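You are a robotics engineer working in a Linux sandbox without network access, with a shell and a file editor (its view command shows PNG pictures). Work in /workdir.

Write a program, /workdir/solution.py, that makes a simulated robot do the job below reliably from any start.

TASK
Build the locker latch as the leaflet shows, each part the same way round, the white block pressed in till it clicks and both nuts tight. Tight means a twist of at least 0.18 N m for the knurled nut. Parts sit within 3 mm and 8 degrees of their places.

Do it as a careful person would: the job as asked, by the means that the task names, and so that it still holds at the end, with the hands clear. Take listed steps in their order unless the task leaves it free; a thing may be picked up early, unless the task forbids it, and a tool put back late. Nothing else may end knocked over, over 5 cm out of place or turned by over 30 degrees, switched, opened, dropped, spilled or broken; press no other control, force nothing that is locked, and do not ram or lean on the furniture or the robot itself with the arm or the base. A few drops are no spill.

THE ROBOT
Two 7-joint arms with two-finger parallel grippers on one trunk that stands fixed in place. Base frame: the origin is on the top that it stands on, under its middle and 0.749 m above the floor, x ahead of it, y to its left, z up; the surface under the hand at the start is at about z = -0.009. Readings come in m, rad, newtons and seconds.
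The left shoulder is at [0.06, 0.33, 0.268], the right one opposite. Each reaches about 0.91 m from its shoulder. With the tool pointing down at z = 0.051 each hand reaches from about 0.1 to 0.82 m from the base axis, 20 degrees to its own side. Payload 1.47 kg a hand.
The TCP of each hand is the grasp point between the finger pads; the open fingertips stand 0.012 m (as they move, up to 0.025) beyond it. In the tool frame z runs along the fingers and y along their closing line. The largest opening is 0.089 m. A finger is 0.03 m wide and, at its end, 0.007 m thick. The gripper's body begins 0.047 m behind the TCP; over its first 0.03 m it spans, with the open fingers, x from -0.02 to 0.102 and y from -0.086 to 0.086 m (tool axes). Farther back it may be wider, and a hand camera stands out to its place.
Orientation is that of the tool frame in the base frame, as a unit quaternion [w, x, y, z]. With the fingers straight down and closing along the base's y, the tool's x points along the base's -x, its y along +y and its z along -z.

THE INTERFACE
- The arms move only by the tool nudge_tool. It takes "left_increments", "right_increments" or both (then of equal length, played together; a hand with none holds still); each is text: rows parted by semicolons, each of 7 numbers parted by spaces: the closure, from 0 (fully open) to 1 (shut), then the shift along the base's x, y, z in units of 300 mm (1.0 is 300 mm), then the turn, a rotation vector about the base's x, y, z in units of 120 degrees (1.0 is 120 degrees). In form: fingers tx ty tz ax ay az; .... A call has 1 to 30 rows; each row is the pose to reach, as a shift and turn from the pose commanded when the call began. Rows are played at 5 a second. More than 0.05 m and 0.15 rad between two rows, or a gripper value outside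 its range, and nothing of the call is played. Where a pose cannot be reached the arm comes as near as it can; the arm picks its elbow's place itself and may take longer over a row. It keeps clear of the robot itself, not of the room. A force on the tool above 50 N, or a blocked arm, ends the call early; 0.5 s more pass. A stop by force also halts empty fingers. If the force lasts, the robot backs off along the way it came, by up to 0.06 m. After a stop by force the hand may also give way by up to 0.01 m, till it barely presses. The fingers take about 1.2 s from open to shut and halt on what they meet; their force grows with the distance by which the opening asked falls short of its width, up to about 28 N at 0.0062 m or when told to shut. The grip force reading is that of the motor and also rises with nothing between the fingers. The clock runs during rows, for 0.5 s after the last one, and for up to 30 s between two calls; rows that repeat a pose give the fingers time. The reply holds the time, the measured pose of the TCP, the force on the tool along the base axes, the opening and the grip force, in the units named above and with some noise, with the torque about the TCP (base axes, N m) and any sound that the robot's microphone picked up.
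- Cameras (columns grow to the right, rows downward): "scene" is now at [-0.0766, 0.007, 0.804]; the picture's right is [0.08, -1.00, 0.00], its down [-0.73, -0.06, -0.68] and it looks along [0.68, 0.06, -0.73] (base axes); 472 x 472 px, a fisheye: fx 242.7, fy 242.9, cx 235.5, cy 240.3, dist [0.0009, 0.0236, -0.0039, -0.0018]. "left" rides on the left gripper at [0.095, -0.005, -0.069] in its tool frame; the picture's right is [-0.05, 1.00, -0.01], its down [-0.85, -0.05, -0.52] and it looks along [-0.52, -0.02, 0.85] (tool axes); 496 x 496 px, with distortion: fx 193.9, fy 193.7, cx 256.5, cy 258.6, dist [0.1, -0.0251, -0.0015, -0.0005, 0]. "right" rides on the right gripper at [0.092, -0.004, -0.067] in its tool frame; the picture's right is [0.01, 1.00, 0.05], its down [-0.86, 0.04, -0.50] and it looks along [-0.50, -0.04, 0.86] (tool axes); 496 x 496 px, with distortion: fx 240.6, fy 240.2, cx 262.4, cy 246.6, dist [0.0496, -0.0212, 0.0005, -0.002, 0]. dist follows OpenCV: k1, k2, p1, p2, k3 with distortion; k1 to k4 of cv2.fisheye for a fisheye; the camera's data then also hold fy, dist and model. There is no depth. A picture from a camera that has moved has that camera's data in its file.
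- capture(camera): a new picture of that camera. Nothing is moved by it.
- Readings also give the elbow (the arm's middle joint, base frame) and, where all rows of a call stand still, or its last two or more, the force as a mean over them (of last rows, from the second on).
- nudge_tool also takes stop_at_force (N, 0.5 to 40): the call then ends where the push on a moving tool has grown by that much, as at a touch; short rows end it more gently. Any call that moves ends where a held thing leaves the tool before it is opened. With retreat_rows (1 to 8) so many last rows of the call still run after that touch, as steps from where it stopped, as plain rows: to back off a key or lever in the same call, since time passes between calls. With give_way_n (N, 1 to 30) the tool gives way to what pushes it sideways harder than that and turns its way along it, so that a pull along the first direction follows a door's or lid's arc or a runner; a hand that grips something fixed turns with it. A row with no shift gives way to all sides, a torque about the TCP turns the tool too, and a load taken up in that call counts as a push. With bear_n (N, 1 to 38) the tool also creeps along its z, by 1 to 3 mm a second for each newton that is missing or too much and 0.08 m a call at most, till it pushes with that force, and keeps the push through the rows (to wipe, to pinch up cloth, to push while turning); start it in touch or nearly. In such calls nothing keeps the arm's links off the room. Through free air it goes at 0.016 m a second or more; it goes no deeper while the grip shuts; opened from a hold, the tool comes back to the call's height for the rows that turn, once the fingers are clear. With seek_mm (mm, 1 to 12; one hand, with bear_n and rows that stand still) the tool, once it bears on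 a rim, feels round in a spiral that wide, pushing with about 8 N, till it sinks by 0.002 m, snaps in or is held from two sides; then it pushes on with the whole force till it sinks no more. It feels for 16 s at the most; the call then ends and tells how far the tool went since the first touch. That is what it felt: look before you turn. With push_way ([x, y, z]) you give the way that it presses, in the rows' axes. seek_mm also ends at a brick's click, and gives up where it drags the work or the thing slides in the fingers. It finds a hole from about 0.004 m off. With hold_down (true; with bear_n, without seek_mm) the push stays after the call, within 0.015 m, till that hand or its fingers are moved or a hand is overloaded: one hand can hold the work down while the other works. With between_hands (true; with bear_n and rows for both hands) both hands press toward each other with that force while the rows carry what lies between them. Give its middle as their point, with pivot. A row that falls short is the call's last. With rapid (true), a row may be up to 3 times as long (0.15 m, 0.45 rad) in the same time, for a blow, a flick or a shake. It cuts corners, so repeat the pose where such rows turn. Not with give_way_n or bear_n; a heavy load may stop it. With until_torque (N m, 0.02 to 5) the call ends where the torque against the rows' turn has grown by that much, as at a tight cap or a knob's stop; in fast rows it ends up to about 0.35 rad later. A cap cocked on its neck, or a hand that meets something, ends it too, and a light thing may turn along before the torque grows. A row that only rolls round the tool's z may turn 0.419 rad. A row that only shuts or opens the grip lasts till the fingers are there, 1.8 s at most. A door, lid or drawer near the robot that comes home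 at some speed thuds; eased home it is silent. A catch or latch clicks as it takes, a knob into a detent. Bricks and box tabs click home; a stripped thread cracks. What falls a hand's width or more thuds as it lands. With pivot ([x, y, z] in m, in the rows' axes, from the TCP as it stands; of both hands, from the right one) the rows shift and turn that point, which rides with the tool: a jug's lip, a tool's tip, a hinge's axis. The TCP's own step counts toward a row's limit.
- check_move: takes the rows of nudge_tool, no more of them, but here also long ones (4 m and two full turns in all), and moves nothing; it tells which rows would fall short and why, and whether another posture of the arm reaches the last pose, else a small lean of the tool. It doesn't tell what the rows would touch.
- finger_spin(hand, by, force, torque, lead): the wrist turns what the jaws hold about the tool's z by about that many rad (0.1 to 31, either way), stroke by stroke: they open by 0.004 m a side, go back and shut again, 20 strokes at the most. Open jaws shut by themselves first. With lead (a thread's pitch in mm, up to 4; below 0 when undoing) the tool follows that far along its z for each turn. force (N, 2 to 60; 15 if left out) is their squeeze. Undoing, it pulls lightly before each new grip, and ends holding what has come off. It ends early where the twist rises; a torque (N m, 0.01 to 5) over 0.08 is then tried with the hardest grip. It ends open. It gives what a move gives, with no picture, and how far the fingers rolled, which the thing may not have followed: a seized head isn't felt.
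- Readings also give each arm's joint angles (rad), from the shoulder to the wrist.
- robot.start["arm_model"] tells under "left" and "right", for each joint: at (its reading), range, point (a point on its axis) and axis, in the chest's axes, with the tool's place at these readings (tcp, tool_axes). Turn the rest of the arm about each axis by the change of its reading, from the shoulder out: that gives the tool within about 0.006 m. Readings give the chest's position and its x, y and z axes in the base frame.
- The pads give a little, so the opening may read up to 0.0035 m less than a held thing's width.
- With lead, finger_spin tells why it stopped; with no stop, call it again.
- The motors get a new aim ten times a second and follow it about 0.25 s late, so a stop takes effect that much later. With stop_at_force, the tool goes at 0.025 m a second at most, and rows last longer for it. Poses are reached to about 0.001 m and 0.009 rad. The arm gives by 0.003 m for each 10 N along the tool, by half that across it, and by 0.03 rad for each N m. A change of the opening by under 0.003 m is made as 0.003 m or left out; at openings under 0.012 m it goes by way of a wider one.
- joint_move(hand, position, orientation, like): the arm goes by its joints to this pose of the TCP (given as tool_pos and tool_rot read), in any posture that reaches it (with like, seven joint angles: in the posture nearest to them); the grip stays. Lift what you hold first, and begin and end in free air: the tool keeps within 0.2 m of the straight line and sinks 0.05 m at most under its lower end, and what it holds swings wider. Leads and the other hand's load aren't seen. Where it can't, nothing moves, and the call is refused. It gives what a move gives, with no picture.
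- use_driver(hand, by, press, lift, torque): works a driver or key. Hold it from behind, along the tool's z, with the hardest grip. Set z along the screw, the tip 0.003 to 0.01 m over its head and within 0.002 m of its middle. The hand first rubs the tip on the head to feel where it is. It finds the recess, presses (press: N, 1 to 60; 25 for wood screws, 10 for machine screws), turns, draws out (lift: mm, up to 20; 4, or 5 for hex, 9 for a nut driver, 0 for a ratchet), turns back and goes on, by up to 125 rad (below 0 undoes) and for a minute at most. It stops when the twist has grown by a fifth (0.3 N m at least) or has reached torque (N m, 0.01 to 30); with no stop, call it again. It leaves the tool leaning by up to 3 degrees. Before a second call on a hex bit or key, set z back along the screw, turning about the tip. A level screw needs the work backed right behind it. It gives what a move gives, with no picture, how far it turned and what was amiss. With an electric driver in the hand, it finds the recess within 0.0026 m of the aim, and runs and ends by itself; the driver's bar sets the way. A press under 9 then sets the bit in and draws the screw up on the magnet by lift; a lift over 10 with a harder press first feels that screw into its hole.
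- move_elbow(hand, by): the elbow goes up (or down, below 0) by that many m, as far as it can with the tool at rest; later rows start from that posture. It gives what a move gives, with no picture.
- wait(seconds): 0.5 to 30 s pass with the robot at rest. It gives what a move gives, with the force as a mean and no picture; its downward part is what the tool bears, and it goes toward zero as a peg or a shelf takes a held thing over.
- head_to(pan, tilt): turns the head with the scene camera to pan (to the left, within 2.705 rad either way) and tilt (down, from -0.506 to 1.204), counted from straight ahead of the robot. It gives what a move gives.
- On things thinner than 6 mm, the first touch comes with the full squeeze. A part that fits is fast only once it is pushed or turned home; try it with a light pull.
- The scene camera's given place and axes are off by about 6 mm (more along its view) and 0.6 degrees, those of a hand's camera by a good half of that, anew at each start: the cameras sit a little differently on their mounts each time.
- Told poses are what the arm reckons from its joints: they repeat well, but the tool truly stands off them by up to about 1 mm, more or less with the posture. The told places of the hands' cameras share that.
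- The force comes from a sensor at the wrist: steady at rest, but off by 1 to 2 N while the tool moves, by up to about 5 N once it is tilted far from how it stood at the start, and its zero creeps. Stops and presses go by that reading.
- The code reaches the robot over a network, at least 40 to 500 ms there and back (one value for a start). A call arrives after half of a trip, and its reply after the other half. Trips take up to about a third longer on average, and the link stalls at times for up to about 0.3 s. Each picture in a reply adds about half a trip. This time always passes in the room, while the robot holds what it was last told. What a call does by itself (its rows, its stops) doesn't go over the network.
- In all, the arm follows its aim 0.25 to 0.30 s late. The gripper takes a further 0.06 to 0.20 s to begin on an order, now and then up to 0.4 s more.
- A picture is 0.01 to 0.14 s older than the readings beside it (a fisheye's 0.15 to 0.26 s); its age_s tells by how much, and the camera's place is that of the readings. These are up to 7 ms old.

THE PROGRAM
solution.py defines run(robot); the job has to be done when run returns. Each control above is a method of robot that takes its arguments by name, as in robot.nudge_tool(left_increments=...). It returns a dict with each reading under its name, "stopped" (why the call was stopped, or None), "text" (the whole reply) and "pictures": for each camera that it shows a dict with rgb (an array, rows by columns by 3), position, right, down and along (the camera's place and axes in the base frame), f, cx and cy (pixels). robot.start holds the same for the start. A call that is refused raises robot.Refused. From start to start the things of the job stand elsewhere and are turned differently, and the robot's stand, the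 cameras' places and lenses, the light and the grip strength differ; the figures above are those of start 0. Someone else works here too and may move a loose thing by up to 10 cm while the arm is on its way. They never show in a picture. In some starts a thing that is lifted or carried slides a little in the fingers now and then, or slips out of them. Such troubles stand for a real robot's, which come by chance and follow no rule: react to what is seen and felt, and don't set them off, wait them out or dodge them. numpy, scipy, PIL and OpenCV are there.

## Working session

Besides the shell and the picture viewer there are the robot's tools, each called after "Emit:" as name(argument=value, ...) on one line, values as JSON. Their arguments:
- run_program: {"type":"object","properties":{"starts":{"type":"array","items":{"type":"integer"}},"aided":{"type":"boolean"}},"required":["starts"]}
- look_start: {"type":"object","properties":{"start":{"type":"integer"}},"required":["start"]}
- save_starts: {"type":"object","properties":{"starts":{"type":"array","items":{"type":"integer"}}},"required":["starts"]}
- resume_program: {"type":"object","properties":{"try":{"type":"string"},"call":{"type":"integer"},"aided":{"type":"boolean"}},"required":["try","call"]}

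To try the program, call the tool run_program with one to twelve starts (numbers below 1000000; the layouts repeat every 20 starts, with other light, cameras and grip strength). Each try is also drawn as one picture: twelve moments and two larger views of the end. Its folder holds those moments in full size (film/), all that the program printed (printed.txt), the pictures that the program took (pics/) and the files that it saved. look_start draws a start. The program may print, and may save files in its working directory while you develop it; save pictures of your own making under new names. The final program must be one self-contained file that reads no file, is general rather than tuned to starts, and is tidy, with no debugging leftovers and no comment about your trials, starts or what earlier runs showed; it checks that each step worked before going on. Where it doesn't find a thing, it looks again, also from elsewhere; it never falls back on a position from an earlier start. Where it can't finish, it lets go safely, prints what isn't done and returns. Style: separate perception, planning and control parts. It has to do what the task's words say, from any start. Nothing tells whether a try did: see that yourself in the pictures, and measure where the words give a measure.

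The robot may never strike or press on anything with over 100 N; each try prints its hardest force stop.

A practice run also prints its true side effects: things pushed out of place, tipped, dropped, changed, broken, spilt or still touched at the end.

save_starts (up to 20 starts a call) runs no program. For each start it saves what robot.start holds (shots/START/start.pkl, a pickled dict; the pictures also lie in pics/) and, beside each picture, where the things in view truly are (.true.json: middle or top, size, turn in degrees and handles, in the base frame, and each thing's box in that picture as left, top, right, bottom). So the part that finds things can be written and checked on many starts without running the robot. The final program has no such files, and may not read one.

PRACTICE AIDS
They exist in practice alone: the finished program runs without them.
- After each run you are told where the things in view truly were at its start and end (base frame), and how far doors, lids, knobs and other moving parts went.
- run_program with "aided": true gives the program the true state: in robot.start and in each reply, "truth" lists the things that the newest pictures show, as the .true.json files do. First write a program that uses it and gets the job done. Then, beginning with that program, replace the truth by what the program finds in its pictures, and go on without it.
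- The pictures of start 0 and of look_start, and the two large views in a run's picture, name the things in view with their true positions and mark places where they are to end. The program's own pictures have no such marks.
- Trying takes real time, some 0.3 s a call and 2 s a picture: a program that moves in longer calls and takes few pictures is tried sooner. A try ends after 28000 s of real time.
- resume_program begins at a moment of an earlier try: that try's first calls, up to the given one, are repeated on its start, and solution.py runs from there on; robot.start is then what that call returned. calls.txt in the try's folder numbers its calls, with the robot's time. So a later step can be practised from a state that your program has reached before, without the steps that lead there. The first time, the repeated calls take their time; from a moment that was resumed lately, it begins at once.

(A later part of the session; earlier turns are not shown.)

```bash
cd /workdir && cat src/f_scene.py src/e1_search.py src/e2_colour.py
```

```text
# =============================================================================
# Perception: what is known of the bench
# =============================================================================

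SURE = 0.85
LIKELY = 0.5


def under(body, points, margin):
    """Which points lie within a body's outline as seen from above."""
    sides = ConvexHull(body.corners[:, :2]).equations
    return (points[..., :2] @ sides[:, :2].T + sides[:, 2]).max(axis=-1) < margin


def tops(bodies, points):
    """The height of the highest of these bodies at each point."""
    above = points * [1, 1, 0] + UP
    return 1 - np.min([body.shape.cast(body.pose.local(above), -body.pose.rot[2:])[0] for body in bodies], axis=0)


def plainness(kind):
    """Sorts the parts that are easiest to tell first: the cover, then those with strong colours."""
    main = kind.shape.materials[0]
    return main != "glass", main == "steel", -MATERIALS[main][1][0], len(kind.shape.materials)


def likely_places(kind, cells, layers):
    """The places of a plan that have the most of a part's materials."""
    width = kind.shape.radius / (3 * MM) / 3
    heat = sum(np.sqrt(np.maximum(blurred(layer, width) - 1.2 * blurred(layer, 3 * width), 0) + 0.003)
               * {"steel": 0.3, "chrome": 0, "slot": 0, "hole": 2}.get(name, 1)
               for name, layer in zip(MATERIALS, layers) if name in kind.shape.materials)
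    peaks = (heat == ndimage.maximum_filter(heat, int(6 * width))) & (heat > np.median(heat) + 0.06)
    return cells[peaks][np.argsort(-heat[peaks])][:5 if kind.turns < ROUND else 16]


@dataclass(eq=False)
class Part:
    """One part of the kit. Its pose is None while it is held or lost; its seat, while it is loose."""
    kind: Kind
    pose: Pose = None
    seat: int = None
    fastened: bool = False

    @property
    def body(self):
        return Body(self.kind.shape, self.pose)


class Scene:
    """The board with the case, the things round it and the parts."""

    def __init__(self):
        self.kinds, self.parts, self.colours, self.refuted = [], [], {}, []
        self.table = self.board = self.fittings = self.case = self.leaflet = self.basket = None

    def locate(self, case_pose):
        """Lays the bench out round a rough pose of the case."""
        self.set_board(USUAL_SCALE, case_pose)
        self.case = Body(USUAL_CASE, case_pose, 0.01)
        self.leaflet = Body(EASEL, self.table.pose @ Pose(pos=(0, 0.2, 0)), 0.03)

    def set_board(self, scale, pose):
        self.board, self.fittings = (Body(shape.scaled(scale), pose) for shape in (BOARD, FITTINGS))
        self.table = Body(TABLE, pose.raised(-self.board.shape.size[2]))

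    def furniture(self):
        """The tall things that stand about."""
        wall = self.leaflet and Body(WALL, self.leaflet.pose, 0.02)
        return [body for body in (self.leaflet, wall, self.basket, *ROBOT_STAND) if body]

    def low_things(self):
        fixed = [self.table, self.board, self.fittings, self.case] if self.board else []
        return fixed + [part.body for part in self.parts if part.pose]

    def obstacles(self):
        return self.low_things() + self.furniture()

    @property
    def free_height(self):
        """Above this height there is nothing but furniture."""
        return self.board.pose.pos[2] + 0.06 if self.board else 0.29

    def near(self, place, reach):
        return [body for body in self.low_things()
                if body is self.table or body.distances(place[None], 2 * reach)[0] < reach]

    def loose(self, kind=None):
        return [part for part in self.parts if part.seat is None and kind in (None, part.kind)]

    def lost(self, kind=None):
        return [part for part in self.loose(kind) if not part.pose]

    def seat_pose(self, kind, seat):
        return self.case.pose @ Pose(pos=kind.seats[seat])

    def measure(self, views, scale, case_pose):
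        """Takes over the calibration, and finds the board and the colours of the bench."""
        self.case = Body(CASE.scaled(scale), case_pose)
        self.set_board(scale, fit_pose(views, BOARD.scaled(scale), case_pose, [2 * MM, 2 * MM, 0, 0, 0, 0.01]))
        self.kinds = [kind.scaled(scale) for kind in KIT]
        self.parts = [Part(kind) for kind in self.kinds for _ in kind.seats]
        patches = (self.board.pose(grid(0.35, 0.13, 5 * MM) + [0, 0.033, 0]),
                   self.table.pose(grid(0.2, 0.04, 5 * MM) - [0, 0.16, 0]))
        for camera in {view.camera for view in views}:
            own = [view for view in views if view.camera == camera]
            self.colours[camera] = [np.median(np.vstack([view.colours_at(patch) for view in own]), axis=0)
                                    for patch in patches]

    def read(self, view):
        """Adds to a view what its colours tell, once those of the bench are known."""
        if view.camera in self.colours:
            view.materials = weigh_materials(view, *self.colours[view.camera], self.board)
        return view

    def find_leaflet(self, views, half, step, margin):
        """Searches near where the leaflet should be; tells whether it is there."""
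        pose = search_edges(views, SHEET, self.leaflet.pose, half, np.linspace(-2.4, 2.4, 9) * half[1], step)
        self.leaflet = Body(EASEL, fit_pose(views, SHEET, pose, [step, step, 0, 0, 0, 0.02]), margin)
        note("leaflet", self.leaflet.pose.pos * 1000, pose.yaw / DEG, edge_support(views, SHEET, self.leaflet.pose)[0])  # DEV
        return edge_support(views, SHEET, self.leaflet.pose)[0] > 0.5

    def find_basket(self, views):
        """Looks for a basket beyond either end of the board."""
        trials = []
        for end, scale in itertools.product((-1, 1), (0.93, 0.98, 1.03, 1.08)):
            shape, pose = BASKET.scaled(scale), self.table.pose @ Pose(pos=(end * 0.51, 0.05, 0))
            facing = [view for view in views if view.sees(view.project(pose(shape.points))).mean() > 0.25]
            if facing:
                pose = likeness(facing, shape, pose, grid(0.05, 0.12, 6 * MM).reshape(-1, 3) @ pose.rot.T)[1]
                pose = search_edges(facing, shape, pose, (0.03, 0.02), np.arange(-6, 7, 2) * DEG, 3 * MM)
                trials.append((*settle(facing, shape, pose, [3 * MM, 3 * MM, 2 * MM, 0, 0, 0.02]), scale))
        for score, pose, scale in best_of(trials):
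            note("basket", pose.pos * 1000, pose.yaw / DEG, scale, score)  # DEV
            self.basket = Body(FULL_BASKET.scaled(scale), pose, 4 * MM) if score > 0.3 else None

    def open_views(self, views, place, radius, count):
        """The views that show a place best, from different sides."""
        points = place + radius * BALL * [1, 1, 0.3]
        worth = {}
        for view in views:
            shown = view.sees(view.project(points))
            for body in self.furniture() if shown.mean() > 0.6 else ():
                shown &= ~body.hides(view.pose.pos, points)
            if shown.mean() > 0.6:
                worth[view] = shown.mean() ** 2 * unit(view.pose.pos - place)[2] ** 0.5 / view.pixel_size(place)
        chosen = []
        while worth and len(chosen) < count:
            chosen.append(max(worth, key=worth.get))
            del worth[chosen[-1]]
            for view in worth:
                worth[view] *= min(0.6 + angle_between(view.pose.pos - place, chosen[-1].pose.pos - place), 1)
        return chosen

    def material_map(self, views):
        """A plan of the bench: its cells, and for each layer how much of it they show."""
        cells = self.board.pose(grid(0.54, 0.3, 3 * MM) - [0, 0.04, 0])
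        points = cells.reshape(-1, 3)
        points[:, 2] = tops([self.table, self.board], points) + 13 * MM
        total, count = np.zeros((len(LAYERS), len(points)), np.float32), np.zeros(len(points), np.float32)
        for view in views:
            pixels = view.project(points)
            column, row = np.clip(pixels + 0.5, 0, min(view.clear.shape) - 1).astype(int).T
            shown = view.sees(pixels)
            for body in self.furniture():
                shown[shown] = ~body.hides(view.pose.pos, points[shown])
            weight = shown * (0.3 / np.linalg.norm(points - view.pose.pos, axis=1)) ** 3
            total += np.maximum(view.materials[:, row, column], 0) * np.float32(weight / 100)
            count += weight
        return cells, (total / (count + 0.05)).reshape(-1, *cells.shape[:2])

    def find_parts(self, views):
        """Looks in these views for all parts whose place isn't known."""
        cells, layers = self.material_map(views)
        finds = []
        for kind in sorted(filter(self.lost, self.kinds), key=plainness):
            taken = [self.case, *(part.body for part in self.parts if part.pose)]
            vacant = np.all([~under(body, cells, 6 * MM) for body in taken], axis=0)
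            for place in likely_places(kind, cells, layers * np.where(vacant, 1, 0.1)):
                if any(other is kind and norm((place - spot)[:2]) < 8 * MM for other, spot in self.refuted):
                    continue
                score, pose, _ = self.recognise_at(views, kind, place)
                note("   ", kind.name, place * 1000, score, _) if score > 0.45 else None  # DEV
                finds.append((score, kind, pose))
                self.adopt(finds[-1:], SURE)
                if not self.lost(kind):
                    break
        self.adopt(finds, LIKELY)

    def adopt(self, finds, least):
        """Gives lost parts the best of these finds, where no other part lies."""
        for score, kind, pose in best_of(finds, len(finds)):
            if score > least and self.lost(kind):
                body, others = Body(kind.shape, pose), [part.body for part in self.parts if part.pose]
                if all(body.gap(other, MM) > -2 * MM and norm(body.middle - other.middle) > 8 * MM for other in others):
                    self.lost(kind)[0].pose = pose

    def recognise_at(self, views, kind, place, count=4):
        """The score, the pose and the lead over other poses of a part of this kind near a place."""
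        radius = kind.shape.radius
        neighbours = self.near(np.r_[place[:2], self.board.pose.pos[2] + 0.01], radius + 0.03)
        heights = tops(neighbours, place + grid(0.8 * radius, 0.8 * radius, 3 * MM).reshape(-1, 3))
        levels = np.unique(np.quantile(heights, [0.02, 0.3, 0.6, 0.85, 0.97], method="nearest").round(4))
        place = np.r_[place[:2], np.median(heights) + 8 * MM]
        views = self.open_views(views, place, radius, count)
        return recognise(views, kind, place, levels, neighbours) if views else (0, None, 0)

    def refit(self, views, kind, pose, spread, reach=0.0):
        """The score and pose of a part that should be within a level reach of this pose."""
        if reach:
            pose = likeness(views, kind.shape, pose, grid(reach, reach, MM).reshape(-1, 3))[1]
        screens = [body for body in self.near(pose.pos, 0.06) if body is not self.table]
        return settle(views, kind.shape, pose, spread, screens)

    def seated_pose(self, views, kind, seat):
        """The pose of a part that these views show in or just over its seat, the right way round; or None."""
        place = self.seat_pose(kind, seat)
        [(score, pose)] = best_of(self.refit(views, kind, place.raised(height), TIPPED)
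                                  for height in np.arange(0, kind.proud + MM, 3 * MM))
        rivals = [self.refit(views, kind, other, LEVEL)[0] for other in look_alikes(kind.shape, pose)
                  if kind.turn_between(pose, other) > 1]
        shift, spin = np.split(place.step_to(pose), 2)
        shift[2] -= np.clip(shift[2], 0, kind.proud)
        note("check", kind.name, score, max(rivals + [0]), edge_support(views, kind.shape, pose)[0], place.step_to(pose) * 1000); mark(self, "check", kind, pose, len(views), score)  # DEV
        true = norm(shift) < 2 * MM and norm(spin[:2] if kind.turns == ROUND else spin) < 5.5 * DEG
        shown = score > LIKELY or edge_support(views, kind.shape, pose)[0] > 0.65
        return pose if true and shown and score > max(rivals, default=0) - 0.05 else None

    def sight_case(self, view, held):
        """The case's pose as this view tells it, or None if it isn't where it was."""
        screens = [body for body in (*(part.body for part in self.parts if part.pose), held)
                   if "glass" not in body.shape.materials]
        pose = fit_pose([view], self.case.shape, self.case.pose, [MM, MM, 0.5 * MM, 0.003, 0.003, 0.01],
                        (5, 3, 2, 1.5), screens)
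        share, length = edge_support([view], self.case.shape, pose, screens)
        note("   case", self.case.pose.step_to(pose) * 1000, share, length)  # DEV
        return pose if share > 0.25 else None


# =============================================================================
# Perception: searching pictures for things
# =============================================================================

def spot_case(view):
    """The rough pose of the case in an overview: dark pockets inside a wooden frame."""
    step = 2.5 * MM
    cells = grid(0.35, 0.5, step) + [0.38, 0, 0.01]
    pixels = view.project(cells)
    colours = sample(view.colours, pixels)
    detail = np.clip(colours - cv2.GaussianBlur(colours, (0, 0), 4), -0.15, 0.15)
    detail *= view.sees(pixels)[..., None]
    plan = grid(0.125, 0.125, step) / USUAL_SCALE
    distance, solid = CASE_IN_JIG.cast(plan.reshape(-1, 3) + UP, -UP[None])
    seen = np.where(np.isfinite(distance), CASE_IN_JIG.materials[solid], "").reshape(plan.shape[:2])
    best = -np.inf, None
    for yaw in range(0, 360, 3):
        score = sum(cv2.filter2D(channel, -1, ndimage.rotate(np.float32(seen == material), -yaw,
                                                             reshape=False, order=1))
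                    for material, channel in (("wood", detail[..., 2]), ("black", -detail[..., 0])))
        if score.max() > best[0]:
            best = score.max(), level_pose(cells.reshape(-1, 3)[score.argmax()] - 6 * MM * UP, yaw * DEG)
    return best[1]


def sweep_edges(view, shape, pose, shifts, step):
    """For each shift of a shape, how well its edges lie along the view's, from -1 to 1."""
    index, crease = shape.visible_edges(pose.local(view.pose.pos))
    index = index[~crease]
    index = index[::len(index) // 150 + 1]
    world = pose(shape.points[index])
    along = unit(view.project(world + shape.tangents[index] @ pose.rot.T * MM) - view.project(world))
    double = np.c_[along[:, 1] ** 2 - along[:, 0] ** 2, -2 * along[:, 0] * along[:, 1]]
    blur = 1 if step < 2.5 * view.pixel_size(pose(shape.middle)) else 2
    grain = sample(view.grain(blur), view.project(world + shifts[:, None]))
    return np.average((grain * double).sum(axis=2), axis=1, weights=shape.lengths[index])


def search_edges(views, shape, pose, half, yaws, step):
    """The level shift and turn of a pose that puts a shape best on the edges in the views."""
    shifts = grid(*half, step).reshape(-1, 3) @ turn_z(pose.yaw).T
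    best = -np.inf, pose
    for yaw in yaws:
        turned = Pose(turn_z(yaw) @ pose.rot, pose.pos)
        scores = sum(sweep_edges(view, shape, turned, shifts, step) for view in views)
        if scores.max() > best[0]:
            best = scores.max(), turned.shifted(shifts[scores.argmax()])
    return best[1]


def case_in_view(view, rough):
    """The case's pose as one view alone tells it, or None."""
    pose = search_edges([view], USUAL_CASE, rough, (0.03, 0.03), np.arange(-4, 5, 2) * DEG, 2.5 * MM)
    pose = fit_pose([view], USUAL_CASE, pose, [0.01] * 3 + [0.01, 0.01, 0.04], (8, 6, 4, 3, 2, 1.5))
    support = edge_support([view], USUAL_CASE, pose)[0]
    note("   case in view", pose.pos * 1000, pose.yaw / DEG, support)  # DEV
    return pose if support > 0.35 else None


def calibrate(sightings):
    """Finds the kit's scale and the case's pose, and sets the mounts of the cameras.

    Each sighting is a view with the case's pose in it. A view may stand a
    little off its told place, as the arms do.
    """
    views, poses = zip(*sightings)
    mounts = list({id(view.mount): view.mount for view in views}.values())
    middle = level_pose(np.median([pose.pos for pose in poses], axis=0), poses[0].yaw)
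    spread = np.r_[0.05, [0.02] * 3, 0, 0, 0.05, ([0.005] * 3 + [0.008] * 3) * len(mounts),
                   [0.12 * MM] * 3 * len(views)]

    def apply(unknowns):
        for mount, values in zip(mounts, unknowns[7:7 + 6 * len(mounts)].reshape(-1, 6)):
            mount[:] = values
        case = middle.stepped(unknowns[1:7])
        return [case.shifted(by) for by in unknowns[7 + 6 * len(mounts):].reshape(-1, 3)]

    unknowns, shape = np.zeros(len(spread)), USUAL_CASE
    for tolerances in ((30, 5, 1.5), (1.2,), (0.9,)):
        matches = [EdgeMatch(view, shape, pose, 2) for view, pose in zip(views, poses)]
        size = USUAL_SCALE + unknowns[0]
        for tolerance in tolerances:
            unknowns = robust_solve(
                lambda u: np.concatenate([match.misses(pose, (USUAL_SCALE + u[0]) / size)
                                          for match, pose in zip(matches, apply(u))]),
                np.concatenate([match.weights for match in matches]), unknowns, spread, tolerance)
        poses, shape = apply(unknowns), CASE_IN_JIG.scaled(USUAL_SCALE + unknowns[0])
    note("calibrated", USUAL_SCALE + unknowns[0], np.ravel(mounts) * 1000, "jitter", unknowns[7 + 6 * len(mounts):].reshape(-1, 3).std(0) * 1000)  # DEV
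    return USUAL_SCALE + unknowns[0], middle.stepped(unknowns[1:7])


# =============================================================================
# Perception: recognising parts by their colours and edges
# =============================================================================

# Ranges of log brightness, saturation and hue (degrees), all against the board's grey.
# A material without a hue may take on the colour of the table.
MATERIALS = {
    "red": ((-3, 3), (0.28, 9), (8, 44)),
    "orange": ((-3, 3), (0.3, 9), (41, 72)),
    "brass": ((-3, 3), (0.3, 9), (60, 105)),
    "yellow": ((-3, 3), (0.4, 9), (66, 100)),
    "green": ((-3, -0.2), (0.22, 9), (150, 220)),
    "blue": ((-3, 3), (0.26, 9), (212, 270)),
    "glass": ((-0.8, 0.3), (0.045, 0.25), (180, 265)),
    "white": ((-0.6, 3), (0.035, 0.2), (25, 125)),
    "steel": ((-1.3, 3), (-1, 0.09), None),
    "chrome": ((-2, 3), (-1, 0.2), None),
    "black": ((-9, -0.5), (-1, 0.15), None),
    "hole": ((-9, -0.1), (-1, 9), None),
    "slot": ((-9, 0.2), (-1, 0.3), None),
}
LAYERS = [*MATERIALS, "any", "plain"]


def within(values, low, high, softness):
    return np.clip(0.5 + np.minimum(values - low, high - values) / softness, 0, 1)


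def blurred(image, width):
    return cv2.GaussianBlur(image, (0, 0), width)


def dark_dots(image, size):
    """How much darker each pixel is than what lies round it on all sides."""
    lines = np.ones((1, size)), np.ones((size, 1)), np.eye(size), np.eye(size)[::-1]
    return np.min([cv2.morphologyEx(image, cv2.MORPH_BLACKHAT, np.uint8(line)) for line in lines], axis=0)


def weigh_materials(view, grey, table_colour, board):
    """For each layer and pixel, from -100 to 100, how the pixel speaks for that material."""
    table, tint = np.float32(table_colour - grey), view.colours - np.float32(grey)
    tint[view.rgb.min(axis=2) > 215, 1:] = 0.02, 0.05  # glare has no colour of its own
    bare = view.outside(board.hulls())[..., None] * table
    pixels_per_mm = MM * view.focal[0] / max(view.pose.pos[2] - board.pose.pos[2], 0.08)
    light = cv2.resize((tint - bare)[..., 0] * view.clear, None, fx=0.25, fy=0.25)
    light = cv2.medianBlur(np.uint8(np.clip(light, -0.3, 0.3) * 400 + 128), int(10 * pixels_per_mm) * 2 + 3)
    tint[..., 0] -= cv2.resize(np.float32(light) - 128, tint.shape[1::-1]) / 400
    brightness, chroma, contrast = tint[..., 0], tint[..., 1:], tint - bare

    hue_change = np.linalg.norm(blurred(contrast[..., 1:], 0.8), axis=2) / (0.06 + 0.2 * np.abs(bare[..., 1]))
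    odd = within(np.hypot(np.maximum(contrast[..., 0] / 0.15, -contrast[..., 0] / 0.4), hue_change), 1, 1e3, 0.8)
    unshaded = within(np.hypot(np.maximum(contrast[..., 0], 0) / 0.12, hue_change), 1, 1e3, 1.2)
    peak, dip = (cv2.morphologyEx(brightness, way, np.ones((int(3 * pixels_per_mm) * 2 + 3,) * 2))
                 for way in (cv2.MORPH_TOPHAT, cv2.MORPH_BLACKHAT))
    glint = cv2.dilate(within(blurred(peak, 0.8), 0.22, 9, 0.25), np.ones((int(pixels_per_mm) * 2 + 1,) * 2))
    dot = within(dark_dots(brightness, int(5 * pixels_per_mm) * 2 + 5), 0.2, 9, 0.2)
    signs = {"steel": 0.15 * odd + 0.55 * unshaded, "chrome": 1.6 * glint - 0.6, "hole": 1.8 * dot - 0.8,
             "slot": 1.6 * within(dip, 0.15, 9, 0.15) - 0.6}

    saturation, hue = cv2.cartToPolar(chroma[..., 0], chroma[..., 1], angleInDegrees=True)
    mirrored = np.clip(chroma @ table[1:] / (table[1:] @ table[1:] + 1e-4), 0, 1.3)
    own_saturation = np.linalg.norm(chroma - mirrored[..., None] * table[1:], axis=2)
    layers = []
    for name, (shades, strengths, hues) in MATERIALS.items():
        amount = saturation if hues else own_saturation
        fit = within(brightness, *shades, 0.3) * within(amount, *strengths, 0.02 + 0.3 * amount)
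        fit *= within(hue, *hues, 10) if hues else 1
        layers.append(fit * signs.get(name, odd) - (1 - fit))
    return np.int8(np.array([*layers, 2 * odd - 1, 0 * odd]) * (100 * view.clear))


def sweep_colours(view, shape, pose, shifts, screens=()):
    """For each shift of a shape, how well the colours match, up to 1.

    Its materials should show inside its outline, and its main one not round it.
    Each further material counts as a mark, however small it is.
    """
    eye, middle = view.pose.pos, pose(shape.middle)
    cells = grid(1.3, 1.3, 1 / 10) * shape.radius
    points = Pose(turn_onto(UP, unit(eye - middle)), middle)(cells).reshape(-1, 3)
    distance, solid = shape.cast(pose.local(eye), (points - eye) @ pose.rot)
    pixels, inside = view.project(points), np.isfinite(distance)
    beyond = ndimage.distance_transform_edt(~inside.reshape(cells.shape[:2])).ravel()
    ring, inside = (beyond > 1.5) & (beyond < 3.5) & view.sees(pixels), inside & view.sees(pixels)
    for screen in screens:
        inside[inside] = ~screen.hides(eye, eye + (points - eye)[inside] * distance[inside, None])
    layers = np.array([LAYERS.index(material) for material in shape.materials])
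    layer = layers[solid[inside]]
    count = np.bincount(layer, minlength=1)[layer]
    weights = np.where(layer == layers[0], 0.85 / (count + 6), 0.25 / (count + 2))
    moved = pixels + (view.project(middle + shifts) - view.project(middle))[:, None]
    columns, rows = np.clip(moved + 0.5, 0, min(view.clear.shape) - 1).astype(int).transpose(2, 0, 1)
    match = view.materials[layer, rows[:, inside], columns[:, inside]] @ weights
    spill = np.maximum(view.materials[layers[0], rows[:, ring], columns[:, ring]], 0).sum(axis=1)
    return (match - 1.3 * spill / (ring.sum() + 1)) / 100


def likeness(views, shape, pose, shifts):
    """The best score of a shape over these shifts, and its pose there."""
    scores = np.mean([sweep_colours(view, shape, pose, shifts) + sweep_edges(view, shape, pose, shifts, 2 * MM)
                      for view in views], axis=0)
    return scores.max(), pose.shifted(shifts[scores.argmax()])


def best_of(trials, count=1):
    return sorted(trials, key=lambda trial: -trial[0])[:count]


def climb(views, shape, pose):
    """Tips and shifts a shape step by step for as long as it looks more alike."""
    shifts = np.array(list(itertools.product(np.arange(-2, 3) * 1.5 * MM, repeat=3)))
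    score, pose = likeness(views, shape, pose, shifts)
    for angle in np.array([6, 6, 6, 4, 4, 2]) * MM / shape.radius:
        pivot = Pose(pos=pose(shape.middle))
        tipped = [pivot @ Pose(turn(axis * angle)) @ pivot.inv() @ pose for axis in (X, -X, Y, -Y, Z, -Z)]
        [(score, pose)] = best_of([(score, pose), *(likeness(views, shape, p, shifts) for p in tipped)])
    return pose


def settle(views, shape, pose, spread, screens=()):
    """Fits a shape to the edges; gives its score, up to about 2, and its pose.

    A pose gains by each edge that it explains and loses by each that it lacks.
    """
    pose = fit_pose(views, shape, pose, spread, screens=screens)
    share, length = edge_support(views, shape, pose, screens)
    usual = sum(10 * shape.radius / view.pixel_size(pose(shape.middle)) for view in views)
    colours = np.mean([sweep_colours(view, shape, pose, np.zeros((1, 3)), screens) for view in views])
    return colours + 0.3 + (share - 0.3) * length / usual, pose


def look_alikes(shape, pose):
    """The poses that leave the bulk of a shape where it is, but turned over or end for end."""
    bulk = np.vstack([solid.corners for solid in shape.solids if len(solid.corners) < 20] or [shape.corners])
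    size, pivot = np.ptp(bulk, axis=0), Pose(pos=(bulk.min(axis=0) + bulk.max(axis=0)) / 2)
    return [pose @ pivot @ Pose(rot) @ pivot.inv() for rot in Rotation.create_group("O").as_matrix()
            if np.abs(np.abs(rot) @ size - size).max() < 3.5 * MM and np.trace(rot) < 2.9]


LEVEL = np.array([2 * MM, 2 * MM, 0.7 * MM, 0.003, 0.003, 0.1])
TIPPED = np.array([2 * MM, 2 * MM, 2 * MM, 0.1, 0.1, 0.1])


def rough_poses(views, kind, place, levels):
    """The best few ways for a part to lie on one of the levels near a place, with their scores."""
    radius = kind.shape.radius
    across = grid(*[8 * MM + 0.12 * radius] * 2, 2 * MM + 0.02 * radius).reshape(-1, 3)
    shifts = np.vstack([across + UP * level for level in levels])
    trials = []
    for up in kind.rests:
        span = 2 * np.pi / (kind.turns if abs(up[2]) > 0.999 else 1)
        for yaw in np.arange(0, span, min(20 * DEG, 8 * MM / radius)):
            trials.append(likeness(views, kind.shape, kind.resting(up, yaw, place * [1, 1, 0]), shifts))
    return best_of(trials, 4)


def recognise(views, kind, place, levels, neighbours):
    """Finds a part near a place, on whatever face it lies or leans.

    Gives its score, its pose, and by how much this beats any other way round.
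    """
    shape = kind.shape

    def judged(start, spread):
        score, pose = settle(views, shape, start, spread, [b for b in neighbours if b.shape is not TABLE])
        gap = min(Body(shape, pose).gap(body, 6 * MM) for body in neighbours)
        return score - 0.05 * max(abs(gap) / MM - 1.5, 0), kind.unrolled(pose)

    trials = rough_poses(views[:2], kind, place, levels)
    if trials[0][0] < 0.45:
        return *trials[0], 0
    finds, spread = [judged(start, LEVEL) for _, start in trials], LEVEL
    [(score, pose)] = best_of(finds)
    if len(levels) > 1 or score < 1:
        leaning = [judged(climb(views[:3], shape, start), TIPPED) for _, start in trials[:3]]
        if best_of(leaning)[0][0] > score + 0.08:
            finds, pose, spread = leaning, best_of(leaning)[0][1], TIPPED
    finds += [judged(other, spread) for other in look_alikes(shape, pose) if kind.turn_between(pose, other) > 1]
    [(score, pose)] = best_of(finds)
    rival = max([0, *(value for value, other in finds if kind.turn_between(pose, other) > 1)])
    return score, pose, score - rival
```

```bash
cd /workdir && cat src/d_camera.py; cat dev/env.py dev/devhead.py dev/sm.sh dev/resume.py; ls dev
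```

```text
# =============================================================================
# Perception: cameras
# =============================================================================

def sample(image, pixels):
    """Bilinear samples of an image at an array of (column, row) places."""
    places = np.asarray(pixels, np.float32).reshape(-1, 2)
    count, width = len(places), 1024
    padded = np.zeros((count // width + 1, width, 2), np.float32)
    padded.reshape(-1, 2)[:count] = places
    values = cv2.remap(image, padded, None, cv2.INTER_LINEAR, borderMode=cv2.BORDER_REPLICATE)
    values = values.reshape((-1,) + image.shape[2:])[:count]
    return values.reshape(np.shape(pixels)[:-1] + image.shape[2:])


def log_colours(rgb):
    """Log brightness, red against green and yellow against blue.

    A shadow moves only the first; a colour cast adds a constant to each.
    """
    mix = np.array([[1 / 3, 1, 0.5], [1 / 3, -1, 0.5], [1 / 3, 0, -1]], np.float32)
    return np.log(np.asarray(rgb, np.float32) + 12) @ mix


class View:
    """One picture with its camera.

    `mount` is the camera's true place in the frame of its told one. All views
    of a camera share it, so a better calibration reaches older pictures too.
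    """

    def __init__(self, camera, picture, mount, robot_hulls):
        self.camera, self.materials = camera, None
        self.rgb = np.asarray(picture["rgb"], np.float32)
        self.focal = np.array([picture["f"], picture.get("fy", picture["f"])], float)
        self.centre = np.array([picture["cx"], picture["cy"]], float)
        self.fisheye = picture.get("model") == "fisheye"
        self.dist = np.array(picture.get("dist", np.zeros(5)), float)
        u, _, vt = np.linalg.svd(np.array([picture[k] for k in ("right", "down", "along")]).T)
        self.told = Pose(u @ vt, picture["position"])
        self.mount = mount
        self.robot_hulls, self.grains = robot_hulls, {}

    @property
    def pose(self):
        return self.told @ Pose().stepped(self.mount)

    @cached_property
    def colours(self):
        return log_colours(cv2.GaussianBlur(self.rgb, (0, 0), 0.7))

    def grain(self, blur):
        """The edges at this blur as double-angle vectors, each as long as the edge is sure."""
        if blur not in self.grains:
            colours = log_colours(cv2.GaussianBlur(self.rgb, (0, 0), blur) + 12) * np.float32([1, 0.7, 0.8])
            gx, gy = (cv2.Sobel(colours, -1, *order, scale=blur / 8) for order in ((1, 0), (0, 1)))
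            double = np.dstack([(gx * gx - gy * gy).sum(axis=2), (2 * gx * gy).sum(axis=2)])
            power = np.linalg.norm(double, axis=2)
            noise = 12 * np.median(power[self.clear > 0]) + 0.012 ** 2
            self.grains[blur] = double * (self.clear / (power + noise))[..., None]
        return self.grains[blur]

    def project(self, points):
        local = self.pose.local(points)
        if self.fisheye:
            radius = np.hypot(local[..., 0], local[..., 1]) + 1e-12
            angle = np.arctan2(radius, local[..., 2])
            bent = angle * np.polyval(np.r_[self.dist[3::-1], 1], np.minimum(angle, 1.4) ** 2)
            return local[..., :2] * (bent / radius)[..., None] * self.focal + self.centre
        k1, k2, p1, p2, k3 = self.dist
        ahead = np.maximum(local[..., 2], 1e-3)
        x, y = local[..., 0] / ahead, local[..., 1] / ahead
        r2 = x * x + y * y
        inside = r2 < 3.5
        r2 = np.minimum(r2, 3.5)
        gain = 1 + r2 * (k1 + r2 * (k2 + r2 * k3))
        bent = np.stack([x * gain + inside * (2 * p1 * x * y + p2 * (r2 + 2 * x * x)),
                         y * gain + inside * (2 * p2 * x * y + p1 * (r2 + 2 * y * y))], axis=-1)
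        return bent * self.focal + self.centre

    def rays(self, pixels):
        """Unit directions in the base frame through these pixels."""
        bent = ((np.asarray(pixels, float) - self.centre) / self.focal).reshape(-1, 1, 2)
        if self.fisheye:
            straight = cv2.fisheye.undistortPoints(bent, np.eye(3), self.dist[:4])
        else:
            straight = cv2.undistortPointsIter(bent, np.eye(3), self.dist, None, None,
                                               (cv2.TERM_CRITERIA_COUNT, 15, 0))
        local = np.c_[straight.reshape(-1, 2), np.ones(len(bent))]
        return unit(local @ self.pose.rot.T).reshape(np.shape(pixels)[:-1] + (3,))

    def on_level(self, pixels, height):
        """Where the rays through these pixels meet a level plane."""
        rays, eye = self.rays(pixels), self.pose.pos
        return eye + rays * (height - eye[2]) / np.minimum(rays[..., 2:], -1e-3)

    def sees(self, pixels):
        """Which pixels lie in the picture and aren't hidden by the robot."""
        top = np.array(self.clear.shape[::-1]) - 1
        index = np.clip(np.rint(pixels), 0, top).astype(int)
        return self.clear[index[..., 1], index[..., 0]] > 0

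    def colours_at(self, points):
        pixels = self.project(points)
        return sample(self.colours, pixels)[self.sees(pixels)]

    def outside(self, hulls):
        """A mask of the pixels that none of these convex hulls covers."""
        mask = np.ones(self.rgb.shape[:2], np.uint8)
        for points in hulls:
            points = points[self.pose.local(points)[:, 2] > 5 * MM]
            if len(points) > 2:
                pixels = np.clip(self.project(points), -3000, 3000)
                cv2.fillConvexPoly(mask, cv2.convexHull(np.rint(pixels).astype(np.int32)), 0)
        return cv2.erode(mask, np.ones((3, 3), np.uint8))

    @cached_property
    def clear(self):
        return np.pad(self.outside(self.robot_hulls)[3:-3, 3:-3], 3)

    def recalibrated(self):
        """Drops what was worked out with an earlier mount."""
        self.__dict__.pop("clear", None)
        self.grains.clear()

    def pixel_size(self, point):
        """The width that one pixel covers at this point."""
        ray = point - self.pose.pos
        side = unit(np.cross(ray, self.pose.rot[:, 1])) * MM
        return MM / max(norm(self.project(point + side) - self.project(point)), 1e-6)


# =============================================================================
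# Perception: fitting shapes to the edges in pictures
# =============================================================================

class EdgeMatch:
    """The visible edge samples of a placed shape, paired with edges in one view."""

    def __init__(self, view, shape, pose, reach, screens=()):
        eye = view.pose.pos
        index, crease = shape.visible_edges(pose.local(eye))
        world = pose(shape.points[index])
        pixels = view.project(world)
        along = view.project(world + shape.tangents[index] @ pose.rot.T * 0.1 * MM) - pixels
        normals = unit(along)[:, ::-1] * [1, -1]
        shown = view.sees(pixels + normals) & view.sees(pixels - normals)
        beside = cdist(pixels[crease], pixels[~crease]) < reach + 3
        beside &= np.abs(normals[crease] @ normals[~crease].T) > 0.85
        shown[crease] &= ~beside.any(axis=1)
        for screen in screens:
            shown &= ~screen.hides(eye, world)
        self.view, self.index = view, index[shown]
        self.points, self.normals = shape.points[self.index], normals[shown]
        self.lengths = (shape.lengths[index] * np.linalg.norm(along, axis=1) / (0.1 * MM))[shown]
        self.offsets, self.strength = self._search(pixels[shown], unit(along[shown]), reach)
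        self.targets = pixels[shown] + self.normals * self.offsets[:, None]
        self.weights = self.strength * np.minimum(self.lengths, 3) / 3

    def _search(self, pixels, along, reach):
        """The best edge across each sample: its offset and a strength from 0 to 1."""
        steps = np.arange(-np.ceil(reach) - 1.5, np.ceil(reach) + 1.6, 0.5)
        lines = pixels[:, None] + steps[:, None] * self.normals[:, None]
        rgb = sum(sample(self.view.rgb, lines + along[:, None] * k) for k in (-1.3, 0, 1.3)) / 3
        change = rgb[:, 3:-1] + rgb[:, 4:] - rgb[:, 1:-3] - rgb[:, :-4]
        mean = rgb.mean(axis=1, keepdims=True) + 25
        shade = (change * unit(mean)).sum(axis=2) ** 2
        slope = np.sqrt(shade + 3 * np.maximum((change ** 2).sum(axis=2) - shade, 0))
        slope /= np.linalg.norm(mean, axis=2)
        left, middle, right, steps = slope[:, :-2], slope[:, 1:-1], slope[:, 2:], steps[3:-3]
        peaks = middle * (middle >= left) * (middle > right)
        best = (peaks * np.exp(-0.5 * (steps / (0.7 * reach)) ** 2)).argmax(axis=1)
        pick = np.arange(len(best)), best
        bend = np.minimum(left[pick] + right[pick] - 2 * middle[pick], -1e-6)
        fine = np.clip(0.25 * (left[pick] - right[pick]) / bend, -0.3, 0.3)
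        contrast = np.maximum(peaks[pick] - 0.04, 0) ** 2
        return steps[best] + fine, contrast / (contrast + 0.06 ** 2)

    def misses(self, pose, scale=1.0):
        """How many pixels each sample lies off its edge with the shape at this pose."""
        pixels = self.view.project(pose(self.points * scale))
        return ((pixels - self.targets) * self.normals).sum(axis=1)

    def agreement(self):
        """For each sample, from 0 to 1, how surely an edge lies on it."""
        return self.strength * np.exp(-0.5 * (self.offsets / 0.8) ** 2)


def edge_support(views, shape, pose, screens=()):
    """The share of a shape's visible edges that lies on edges in the views, and their length in pixels."""
    matches = [EdgeMatch(view, shape, pose, 1.5, screens) for view in views]
    total = sum(m.lengths.sum() for m in matches)
    return float(sum(m.lengths @ m.agreement() for m in matches) / max(total, 1e-6)), total


def robust_solve(misses, weights, start, spread, tolerance):
    """Gauss-Newton on weighted misses with outliers, each unknown held near zero by its spread."""
    free = np.flatnonzero(spread > 0)
    base = misses(start)
    probes = 1e-5 * np.eye(len(start))[free]
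    slopes = np.stack([misses(start + p) - base for p in probes], axis=1) / 1e-5 * spread[free]
    step = np.zeros(len(free))
    for _ in range(5):
        trust = weights / (1 + ((base + slopes @ step) / tolerance) ** 2) ** 2
        system = slopes.T @ (slopes * trust[:, None]) + np.eye(len(free))
        step = -np.linalg.solve(system, slopes.T @ (trust * base) + start[free] / spread[free])
    result = start.copy()
    result[free] += step * spread[free]
    return result


def fit_pose(views, shape, pose, spread, reaches=(4, 2.5, 1.5), screens=(), axes=None):
    """The pose that puts a shape onto its edges in the views.

    `spread` says how far it may shift along and turn about the `axes`.
    """
    axes = np.eye(3) if axes is None else axes
    pivot = Pose(axes, pose(shape.middle))
    rest = pivot.inv() @ pose
    step, spread = np.zeros(6), np.asarray(spread, float)

    def placed(step):
        return pivot @ Pose().stepped(step) @ rest

    for reach in reaches:
        matches = [EdgeMatch(v, shape, placed(step), reach, screens) for v in views]
        step = robust_solve(lambda s: np.concatenate([m.misses(placed(s)) for m in matches]),
                            np.concatenate([m.weights for m in matches]), step, spread, 0.6 * reach)
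    return placed(step)
import sys,pickle,glob,time,os,json
sys.path.insert(0,'/workdir/dev')
from mont import mont
def note(*a): print(*a)
def keep(*a,**k): pass
def mark(*a,**k): pass
_ST={}
for _f in sorted(glob.glob('/workdir/src/*.py')): exec(compile(open(_f).read(),_f,'exec'))
np.set_printoptions(precision=2,suppress=True,linewidth=190)
def qpose(st,h):
    q=st[h+'_tool_rot']; return Pose(Rotation.from_quat(list(q[1:])+[q[0]]).as_matrix(),st[h+'_tool_pos'])
def draw(v,bodies,k=2,gain=1.4,box=None):
    """picture with model edges; box=(cx,cy,half) crop"""
    if box is None: n=int(v.rgb.shape[0]*k); A=np.array([[k,0,(k-1)/2],[0,k,(k-1)/2]],float)
    else: n=k; k=n/(2*box[2]); A=np.array([[k,0,n/2-k*box[0]],[0,k,n/2-k*box[1]]])
    im=np.clip(cv2.warpAffine(np.float32(v.rgb),A,(n,n),flags=cv2.INTER_CUBIC)*gain,0,255).astype(np.uint8)
    for b in bodies:
        i,_=b.shape.visible_edges(b.pose.local(v.pose.pos)); w=b.pose(b.shape.points[i]); w=w[v.pose.local(w)[:,2]>0.005]
        for p in (v.project(w)*k+A[:,2]).clip(-100,5000): cv2.circle(im,(int(p[0]*16),int(p[1]*16)),10,(255,0,255),-1,cv2.LINE_AA,4)
    return im
def around(v,b,n=240,gain=1.4,more=(),pad=1.2):
    al=v.project(b.corners).clip(0,496); lo,hi=al.min(0),al.max(0); c=(lo+hi)/2
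    return draw(v,[b,*more],n,gain,(c[0],c[1],(hi-lo).max()/2*pad+4))
def label(im,t,y=12):
    cv2.putText(im,t,(2,y),cv2.FONT_HERSHEY_SIMPLEX,0.42,(255,255,0),1,cv2.LINE_AA); return im
def load(run):
    d=glob.glob(f'/workdir/runs/{run}_*' if isinstance(run,str) else f'/workdir/runs/{run:03d}_*')[0]; f=open(d+'/shots.pkl','rb'); out=[]
    while True:
        try: out.append(pickle.load(f))
        except Exception: return out
def trace(*a): pass
def tag(t): pass
class FakeRobot:
    """kinematic stand-in for dry runs"""
    class Refused(Exception): pass
    def __init__(s,n):
        s.start=pickle.load(open(f'/workdir/shots/{n}/start.pkl','rb')); s.start['truth']=[]
        for c in ('scene','left','right'):
            for t in json.load(open(f'/workdir/shots/{n}/pics/000_{c}.true.json'))['things']:
                if not any(u['name']==t['name'] and u['centre']==t['centre'] for u in s.start['truth']): s.start['truth'].append(t)
        s.st=dict(s.start); s.st['stopped']=None; s.st['text']=''; s.L={h:Linkage(s.start['arm_model'][h],Pose(pos=s.start['chest position'])) for h in HANDS}; s.jm=0
    def put(s,h,q):
        t=s.L[h].place(q)[0]; x,y,z,w=Rotation.from_matrix(t.rot).as_quat(); s.st.update({h+'_joint angles':list(q),h+'_tool_pos':list(t.pos),h+'_tool_rot':[w,x,y,z]})
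    def nudge_tool(s,**k):
        h='left' if 'left_increments' in k else 'right'; R=np.array([r.split() for r in k[h+'_increments'].split(';')],float); t=qpose(s.st,h); assert len(R)<=30
        P=[t.stepped(r[1:]*np.repeat([.3,120*DEG],3)) for r in R]; q=np.array(s.st[h+'_joint angles'])
        for a,b in zip([t]+P,P):
            d=a.step_to(b); assert norm(d[:3])<=.05 and norm(d[3:])<=.15,d; q2=s.L[h].solve(q,b); q=q2 if q2 is not None else (print('IKFAIL',q,b.pos),q)[1]
        s.put(h,q); s.st[h+'_opening']=(1-R[-1,0])*.089; s.st['t']+=len(R)*.2+.8; return s.st
    def joint_move(s,hand,position,orientation,like): s.put(hand,np.array(like)); s.st['t']+=5; s.jm+=1; return s.st
    def check_move(s,**k): return s.st
    capture=head_to=wait=check_move
def shots(d):
    f=open(d+'/shots.pkl','rb'); out=[]
    while True:
        try: out.append(pickle.load(f))
        except Exception: return out
DATA={int(d.split('start')[1]):d for d in ['/workdir/runs/011_start0','/workdir/runs/011_start1']+glob.glob('/workdir/runs/012_*')}
def truths(S):
    T=[]
    for p in S:
        for t in p['st'].get('truth') or []:
            if not any(u['name']==t['name'] and norm(np.subtract(u['centre'],t['centre']))<0.005 for u in T): T.append(t)
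    return T
class Replay:
    class Refused(Exception): pass
    def __init__(s,S): s.S=S; s.start=dict(S[0]['st']); s.rig=Rig(s,Scene())
    def capture(s,camera): return dict(s.p['st'],pictures={camera:s.p})
    def view(s,i):
        s.p=s.S[i]; v=s.rig.look(s.p['cam']); v.tag=s.p['tag']; v.cam=s.p['cam']; v.i=i; return v
def calibrated(n):
    S=shots(DATA[n]); R=Replay(S); k,rot,pos,M=pickle.load(open('/workdir/dev/cal.pkl','rb'))[n]
    for c in M: R.rig.mounts[c][:]=M[c]
    return [R.view(i) for i in range(len(S)) if S[i]['tag']!='leaflet'],k,Pose(rot,pos),truths(S)
def true_parts(n,k):
    br,bp,res=pickle.load(open('/workdir/dev/true.pkl','rb'))[n]; kit={q.name:q.scaled(k) for q in KIT}
    return Pose(br,bp),[(kit[a],Pose(r,p),t) for a,r,p,t in res]
def stream(f):
    f=open(f,'rb'); out=[]
    while True:
        try: out.append(pickle.load(f))
        except Exception: return out
class Run:
    """a finished try: views and the scene as they were at each mark"""
    def __init__(s,d):
        s.d=d if '/' in d else glob.glob('/workdir/runs/%03d_start%s'%(int(d.split(':')[0]),d.split(':')[1]))[0]; s.S=shots(s.d); s.M=stream(s.d+'/marks.pkl'); s.R=Replay(s.S); s.kinds=None
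    def at(s,call): return min(s.M,key=lambda m:abs(m['call']-call))
    def scene(s,m):
        z=m['scene']; sc=Scene(); k=z['scale']; P=lambda p:p and Pose(*p)
        sc.set_board(k,P(z['board'])); sc.case=Body(CASE.scaled(k),P(z['case'])); sc.leaflet=Body(EASEL,P(z['leaflet']),.006); sc.colours=z['colours']
        if z['basket']: sc.basket=Body(FULL_BASKET.scaled(z['basket'][1]),P(z['basket'][0]),.004)
        s.kinds=sc.kinds=s.kinds or [q.scaled(k) for q in KIT]; sc.parts=[Part(q) for q in sc.kinds for _ in q.seats]
        for p,(a,b) in zip(sc.parts,z['parts']): p.pose,p.seat=P(a),b
        for c in z['mounts']: s.R.rig.mounts[c][:]=z['mounts'][c]
        s.R.rig.scene=sc; return sc,[q for q in sc.kinds if q.name==m['name']][0],P(m['pose'])
    def views(s,ii): return [s.R.view(i) for i in ii]

import pickle as _pk, time as _time, traceback as _tb
_LOG = open("log.txt", "w"); _SHOTS = open("shots.pkl", "wb"); _ST = {"calls": 0, "shots": 0, "t": 0, "tag": "", "t0": _time.time()}
np.set_printoptions(precision=2, suppress=True, linewidth=200)
def note(*a):
    print("[%d c%d s%d r%d]" % (_ST["t"], _ST["calls"], _ST["shots"], _time.time() - _ST["t0"]), *[("%.4g" % x if isinstance(x, float) else x) for x in a], file=_LOG); _LOG.flush()
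def tag(t): _ST["tag"] = t
def trace(control, arguments, reply):
    _ST["calls"] += 1; _ST["t"] = reply.get("t", _ST["t"])
    known = ("_tool_pos", "_tool_rot", "_force", "_wrist_torque", "_opening", "joint angles", "_elbow", "chest position", "chest axes", "head pan, tilt", "pictures", "truth", "text", "mean force", "tool's z of", "every row is in reach", "taken")
    extra = {k: v for k, v in reply.items() if k != "t" and not k.endswith(known) and v is not None}
    if extra or control not in ("nudge_tool", "capture", "check_move", "wait"):
        note("   >", control, {k: (np.round(v, 2) if isinstance(v, list) else v) for k, v in arguments.items() if "increments" not in k and k not in ("orientation", "like")}, str(extra).replace("the force on the tool changed by as much as was asked; the commanded pose now lies on the row's line, as far along as the tool got", "force")[:420])
def keep(camera, picture, state):
    p = dict(picture); p["cam"] = camera; p["tag"] = _ST["tag"]; p["call"] = _ST["calls"]
    p["st"] = {k: v for k, v in state.items() if k not in ("pictures", "text")}
    _pk.dump(p, _SHOTS); _SHOTS.flush(); _ST["shots"] += 1
_MARKS = open("marks.pkl", "wb")
def _pp(p): return None if p is None else (p.rot, p.pos)
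def mark(scene, what, kind, pose, count, *values):
    name = [k.name for k in scene.kinds if k.shape is kind.shape][0]
    state = dict(scale=scene.board.shape.size[0] / 0.78, board=_pp(scene.board.pose), case=_pp(scene.case.pose), leaflet=_pp(scene.leaflet.pose), colours=scene.colours,
                 basket=scene.basket and (_pp(scene.basket.pose), scene.basket.shape.size[0] / 0.176), parts=[(_pp(p.pose), p.seat) for p in scene.parts], mounts=_ST.get("mounts"))
    _pk.dump(dict(what=what, name=name, pose=_pp(pose), shots=list(range(_ST["shots"] - count, _ST["shots"])), values=values, call=_ST["calls"], scene=state), _MARKS); _MARKS.flush()
# sm.sh run start [regex]: the main events
W=${W:-130} bash /workdir/dev/lg.sh $1 $2 ${A:-0} ${B:-99999} | grep -E "${3:-transfer|SETBACK|no view|Error|way back|refused|miss}" | cut -d' ' -f1,3- | sed -E 's/(latch|door|brass|knurled) //; s/ (block|circuit)//; s/transfer/T/; s/-0\. /0 /g; s/\. / /g; s/\.\]/]/g'
"""resume.py run:start call [experiment.py]: solution.py that goes on from that call with the scene as it was"""
import sys,pickle,glob,base64,subprocess
d=glob.glob('/workdir/runs/%03d_start%s'%(int(sys.argv[1].split(':')[0]),sys.argv[1].split(':')[1]))[0]; call=int(sys.argv[2])
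f=open(d+'/marks.pkl','rb'); M=[]
while True:
    try: M.append(pickle.load(f))
    except Exception: break
m=[m for m in M if m['call']<=call][-1]; print(m['what'],m['name'],m['call'],[b for a,b in m['scene']['parts']])
open('/workdir/dev/_resume.py','w').write('''
import base64 as _b
_M = _pk.loads(_b.b64decode(%r)); _ST["calls"] = %d
def _restore(job):
    z, sc, rig = _M["scene"], job.scene, job.rig; k = z["scale"]; P = lambda p: p and Pose(*p)
    sc.set_board(k, P(z["board"])); sc.case = Body(CASE.scaled(k), P(z["case"])); sc.leaflet = Body(EASEL, P(z["leaflet"]), .006); sc.colours = z["colours"]
    if z["basket"]: sc.basket = Body(FULL_BASKET.scaled(z["basket"][1]), P(z["basket"][0]), .004)
    sc.kinds = [q.scaled(k) for q in KIT]; sc.parts = [Part(q) for q in sc.kinds for _ in q.seats]
    for p, (a, b) in zip(sc.parts, z["parts"]): p.pose, p.seat, p.fastened = P(a), b, b is not None
    for c in z["mounts"]: rig.mounts[c][:] = z["mounts"][c]
    for arm in rig.arms: arm.choose_rest(); arm.closure = max(1 - arm.opening / WIDEST, 0)
    arm = rig.arm = max(rig.arms, key=lambda a: norm(a.tool.pos - a.rest.pos))
    kind = [q for q in sc.kinds if q.name == _M["name"]][0]
    if _M["what"] == "check":
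        part = [p for p in sc.loose(kind) if not p.pose][0]; part.seat = int(np.argmin([norm(sc.seat_pose(kind, s).pos - _M["pose"][1]) for s in range(len(kind.seats))])); part.pose = sc.seat_pose(kind, part.seat); part.fastened = True
    if _M["what"] == "load" and rig.state[arm.hand + "_grasp_force"] > 10:
        arm.load = Body(kind.shape, Pose(*_TOOLS[arm.hand]).inv() @ P(_M["pose"])); arm.closure = 1; job.fitter.width = arm.opening
    return kind
def run(robot):
    job = Job(robot); kind = _restore(job); job.lookout.survey = lambda: None
    try: experiment(job, kind)
    except Exception: note(_tb.format_exc()); print("CRASH", _tb.format_exc()[-300:])
def experiment(job, kind): job.build()
'''%(base64.b64encode(pickle.dumps(m)).decode(),call))
f=open(d+'/shots.pkl','rb')
for i in range(m['shots'][-1]+1): p=pickle.load(f)
from scipy.spatial.transform import Rotation
T={h:(Rotation.from_quat(list(p['st'][h+'_tool_rot'][1:])+[p['st'][h+'_tool_rot'][0]]).as_matrix().tolist(),list(map(float,p['st'][h+'_tool_pos']))) for h in ('left','right')}
open('/workdir/dev/_resume.py','a').write('_TOOLS = %r\n'%T)
subprocess.run(['python3','/workdir/dev/build.py','/workdir/dev/_resume.py']+sys.argv[3:])
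_resume.py
ba.py
base0.py
base1.py
both.sh
build.py
cal.pkl
collect.py
devhead.py
ed.py
env.py
ex1.py
ex2.py
ex3.py
ex4.py
ex5.py
ex6.py
fitmodels.py
fitparts.py
hist.py
kin0.py
lg.sh
mo24.pkl
model_shots.pkl
mont.py
pic.py
resume.py
self.pkl
show.py
sm.sh
t_a.py
t_cal.py
t_dry.py
t_ev.py
t_find.py
t_map.py
t_plan.py
t_truth.py
true.pkl
viewtools.py
x_self.py
x_wig.py
```

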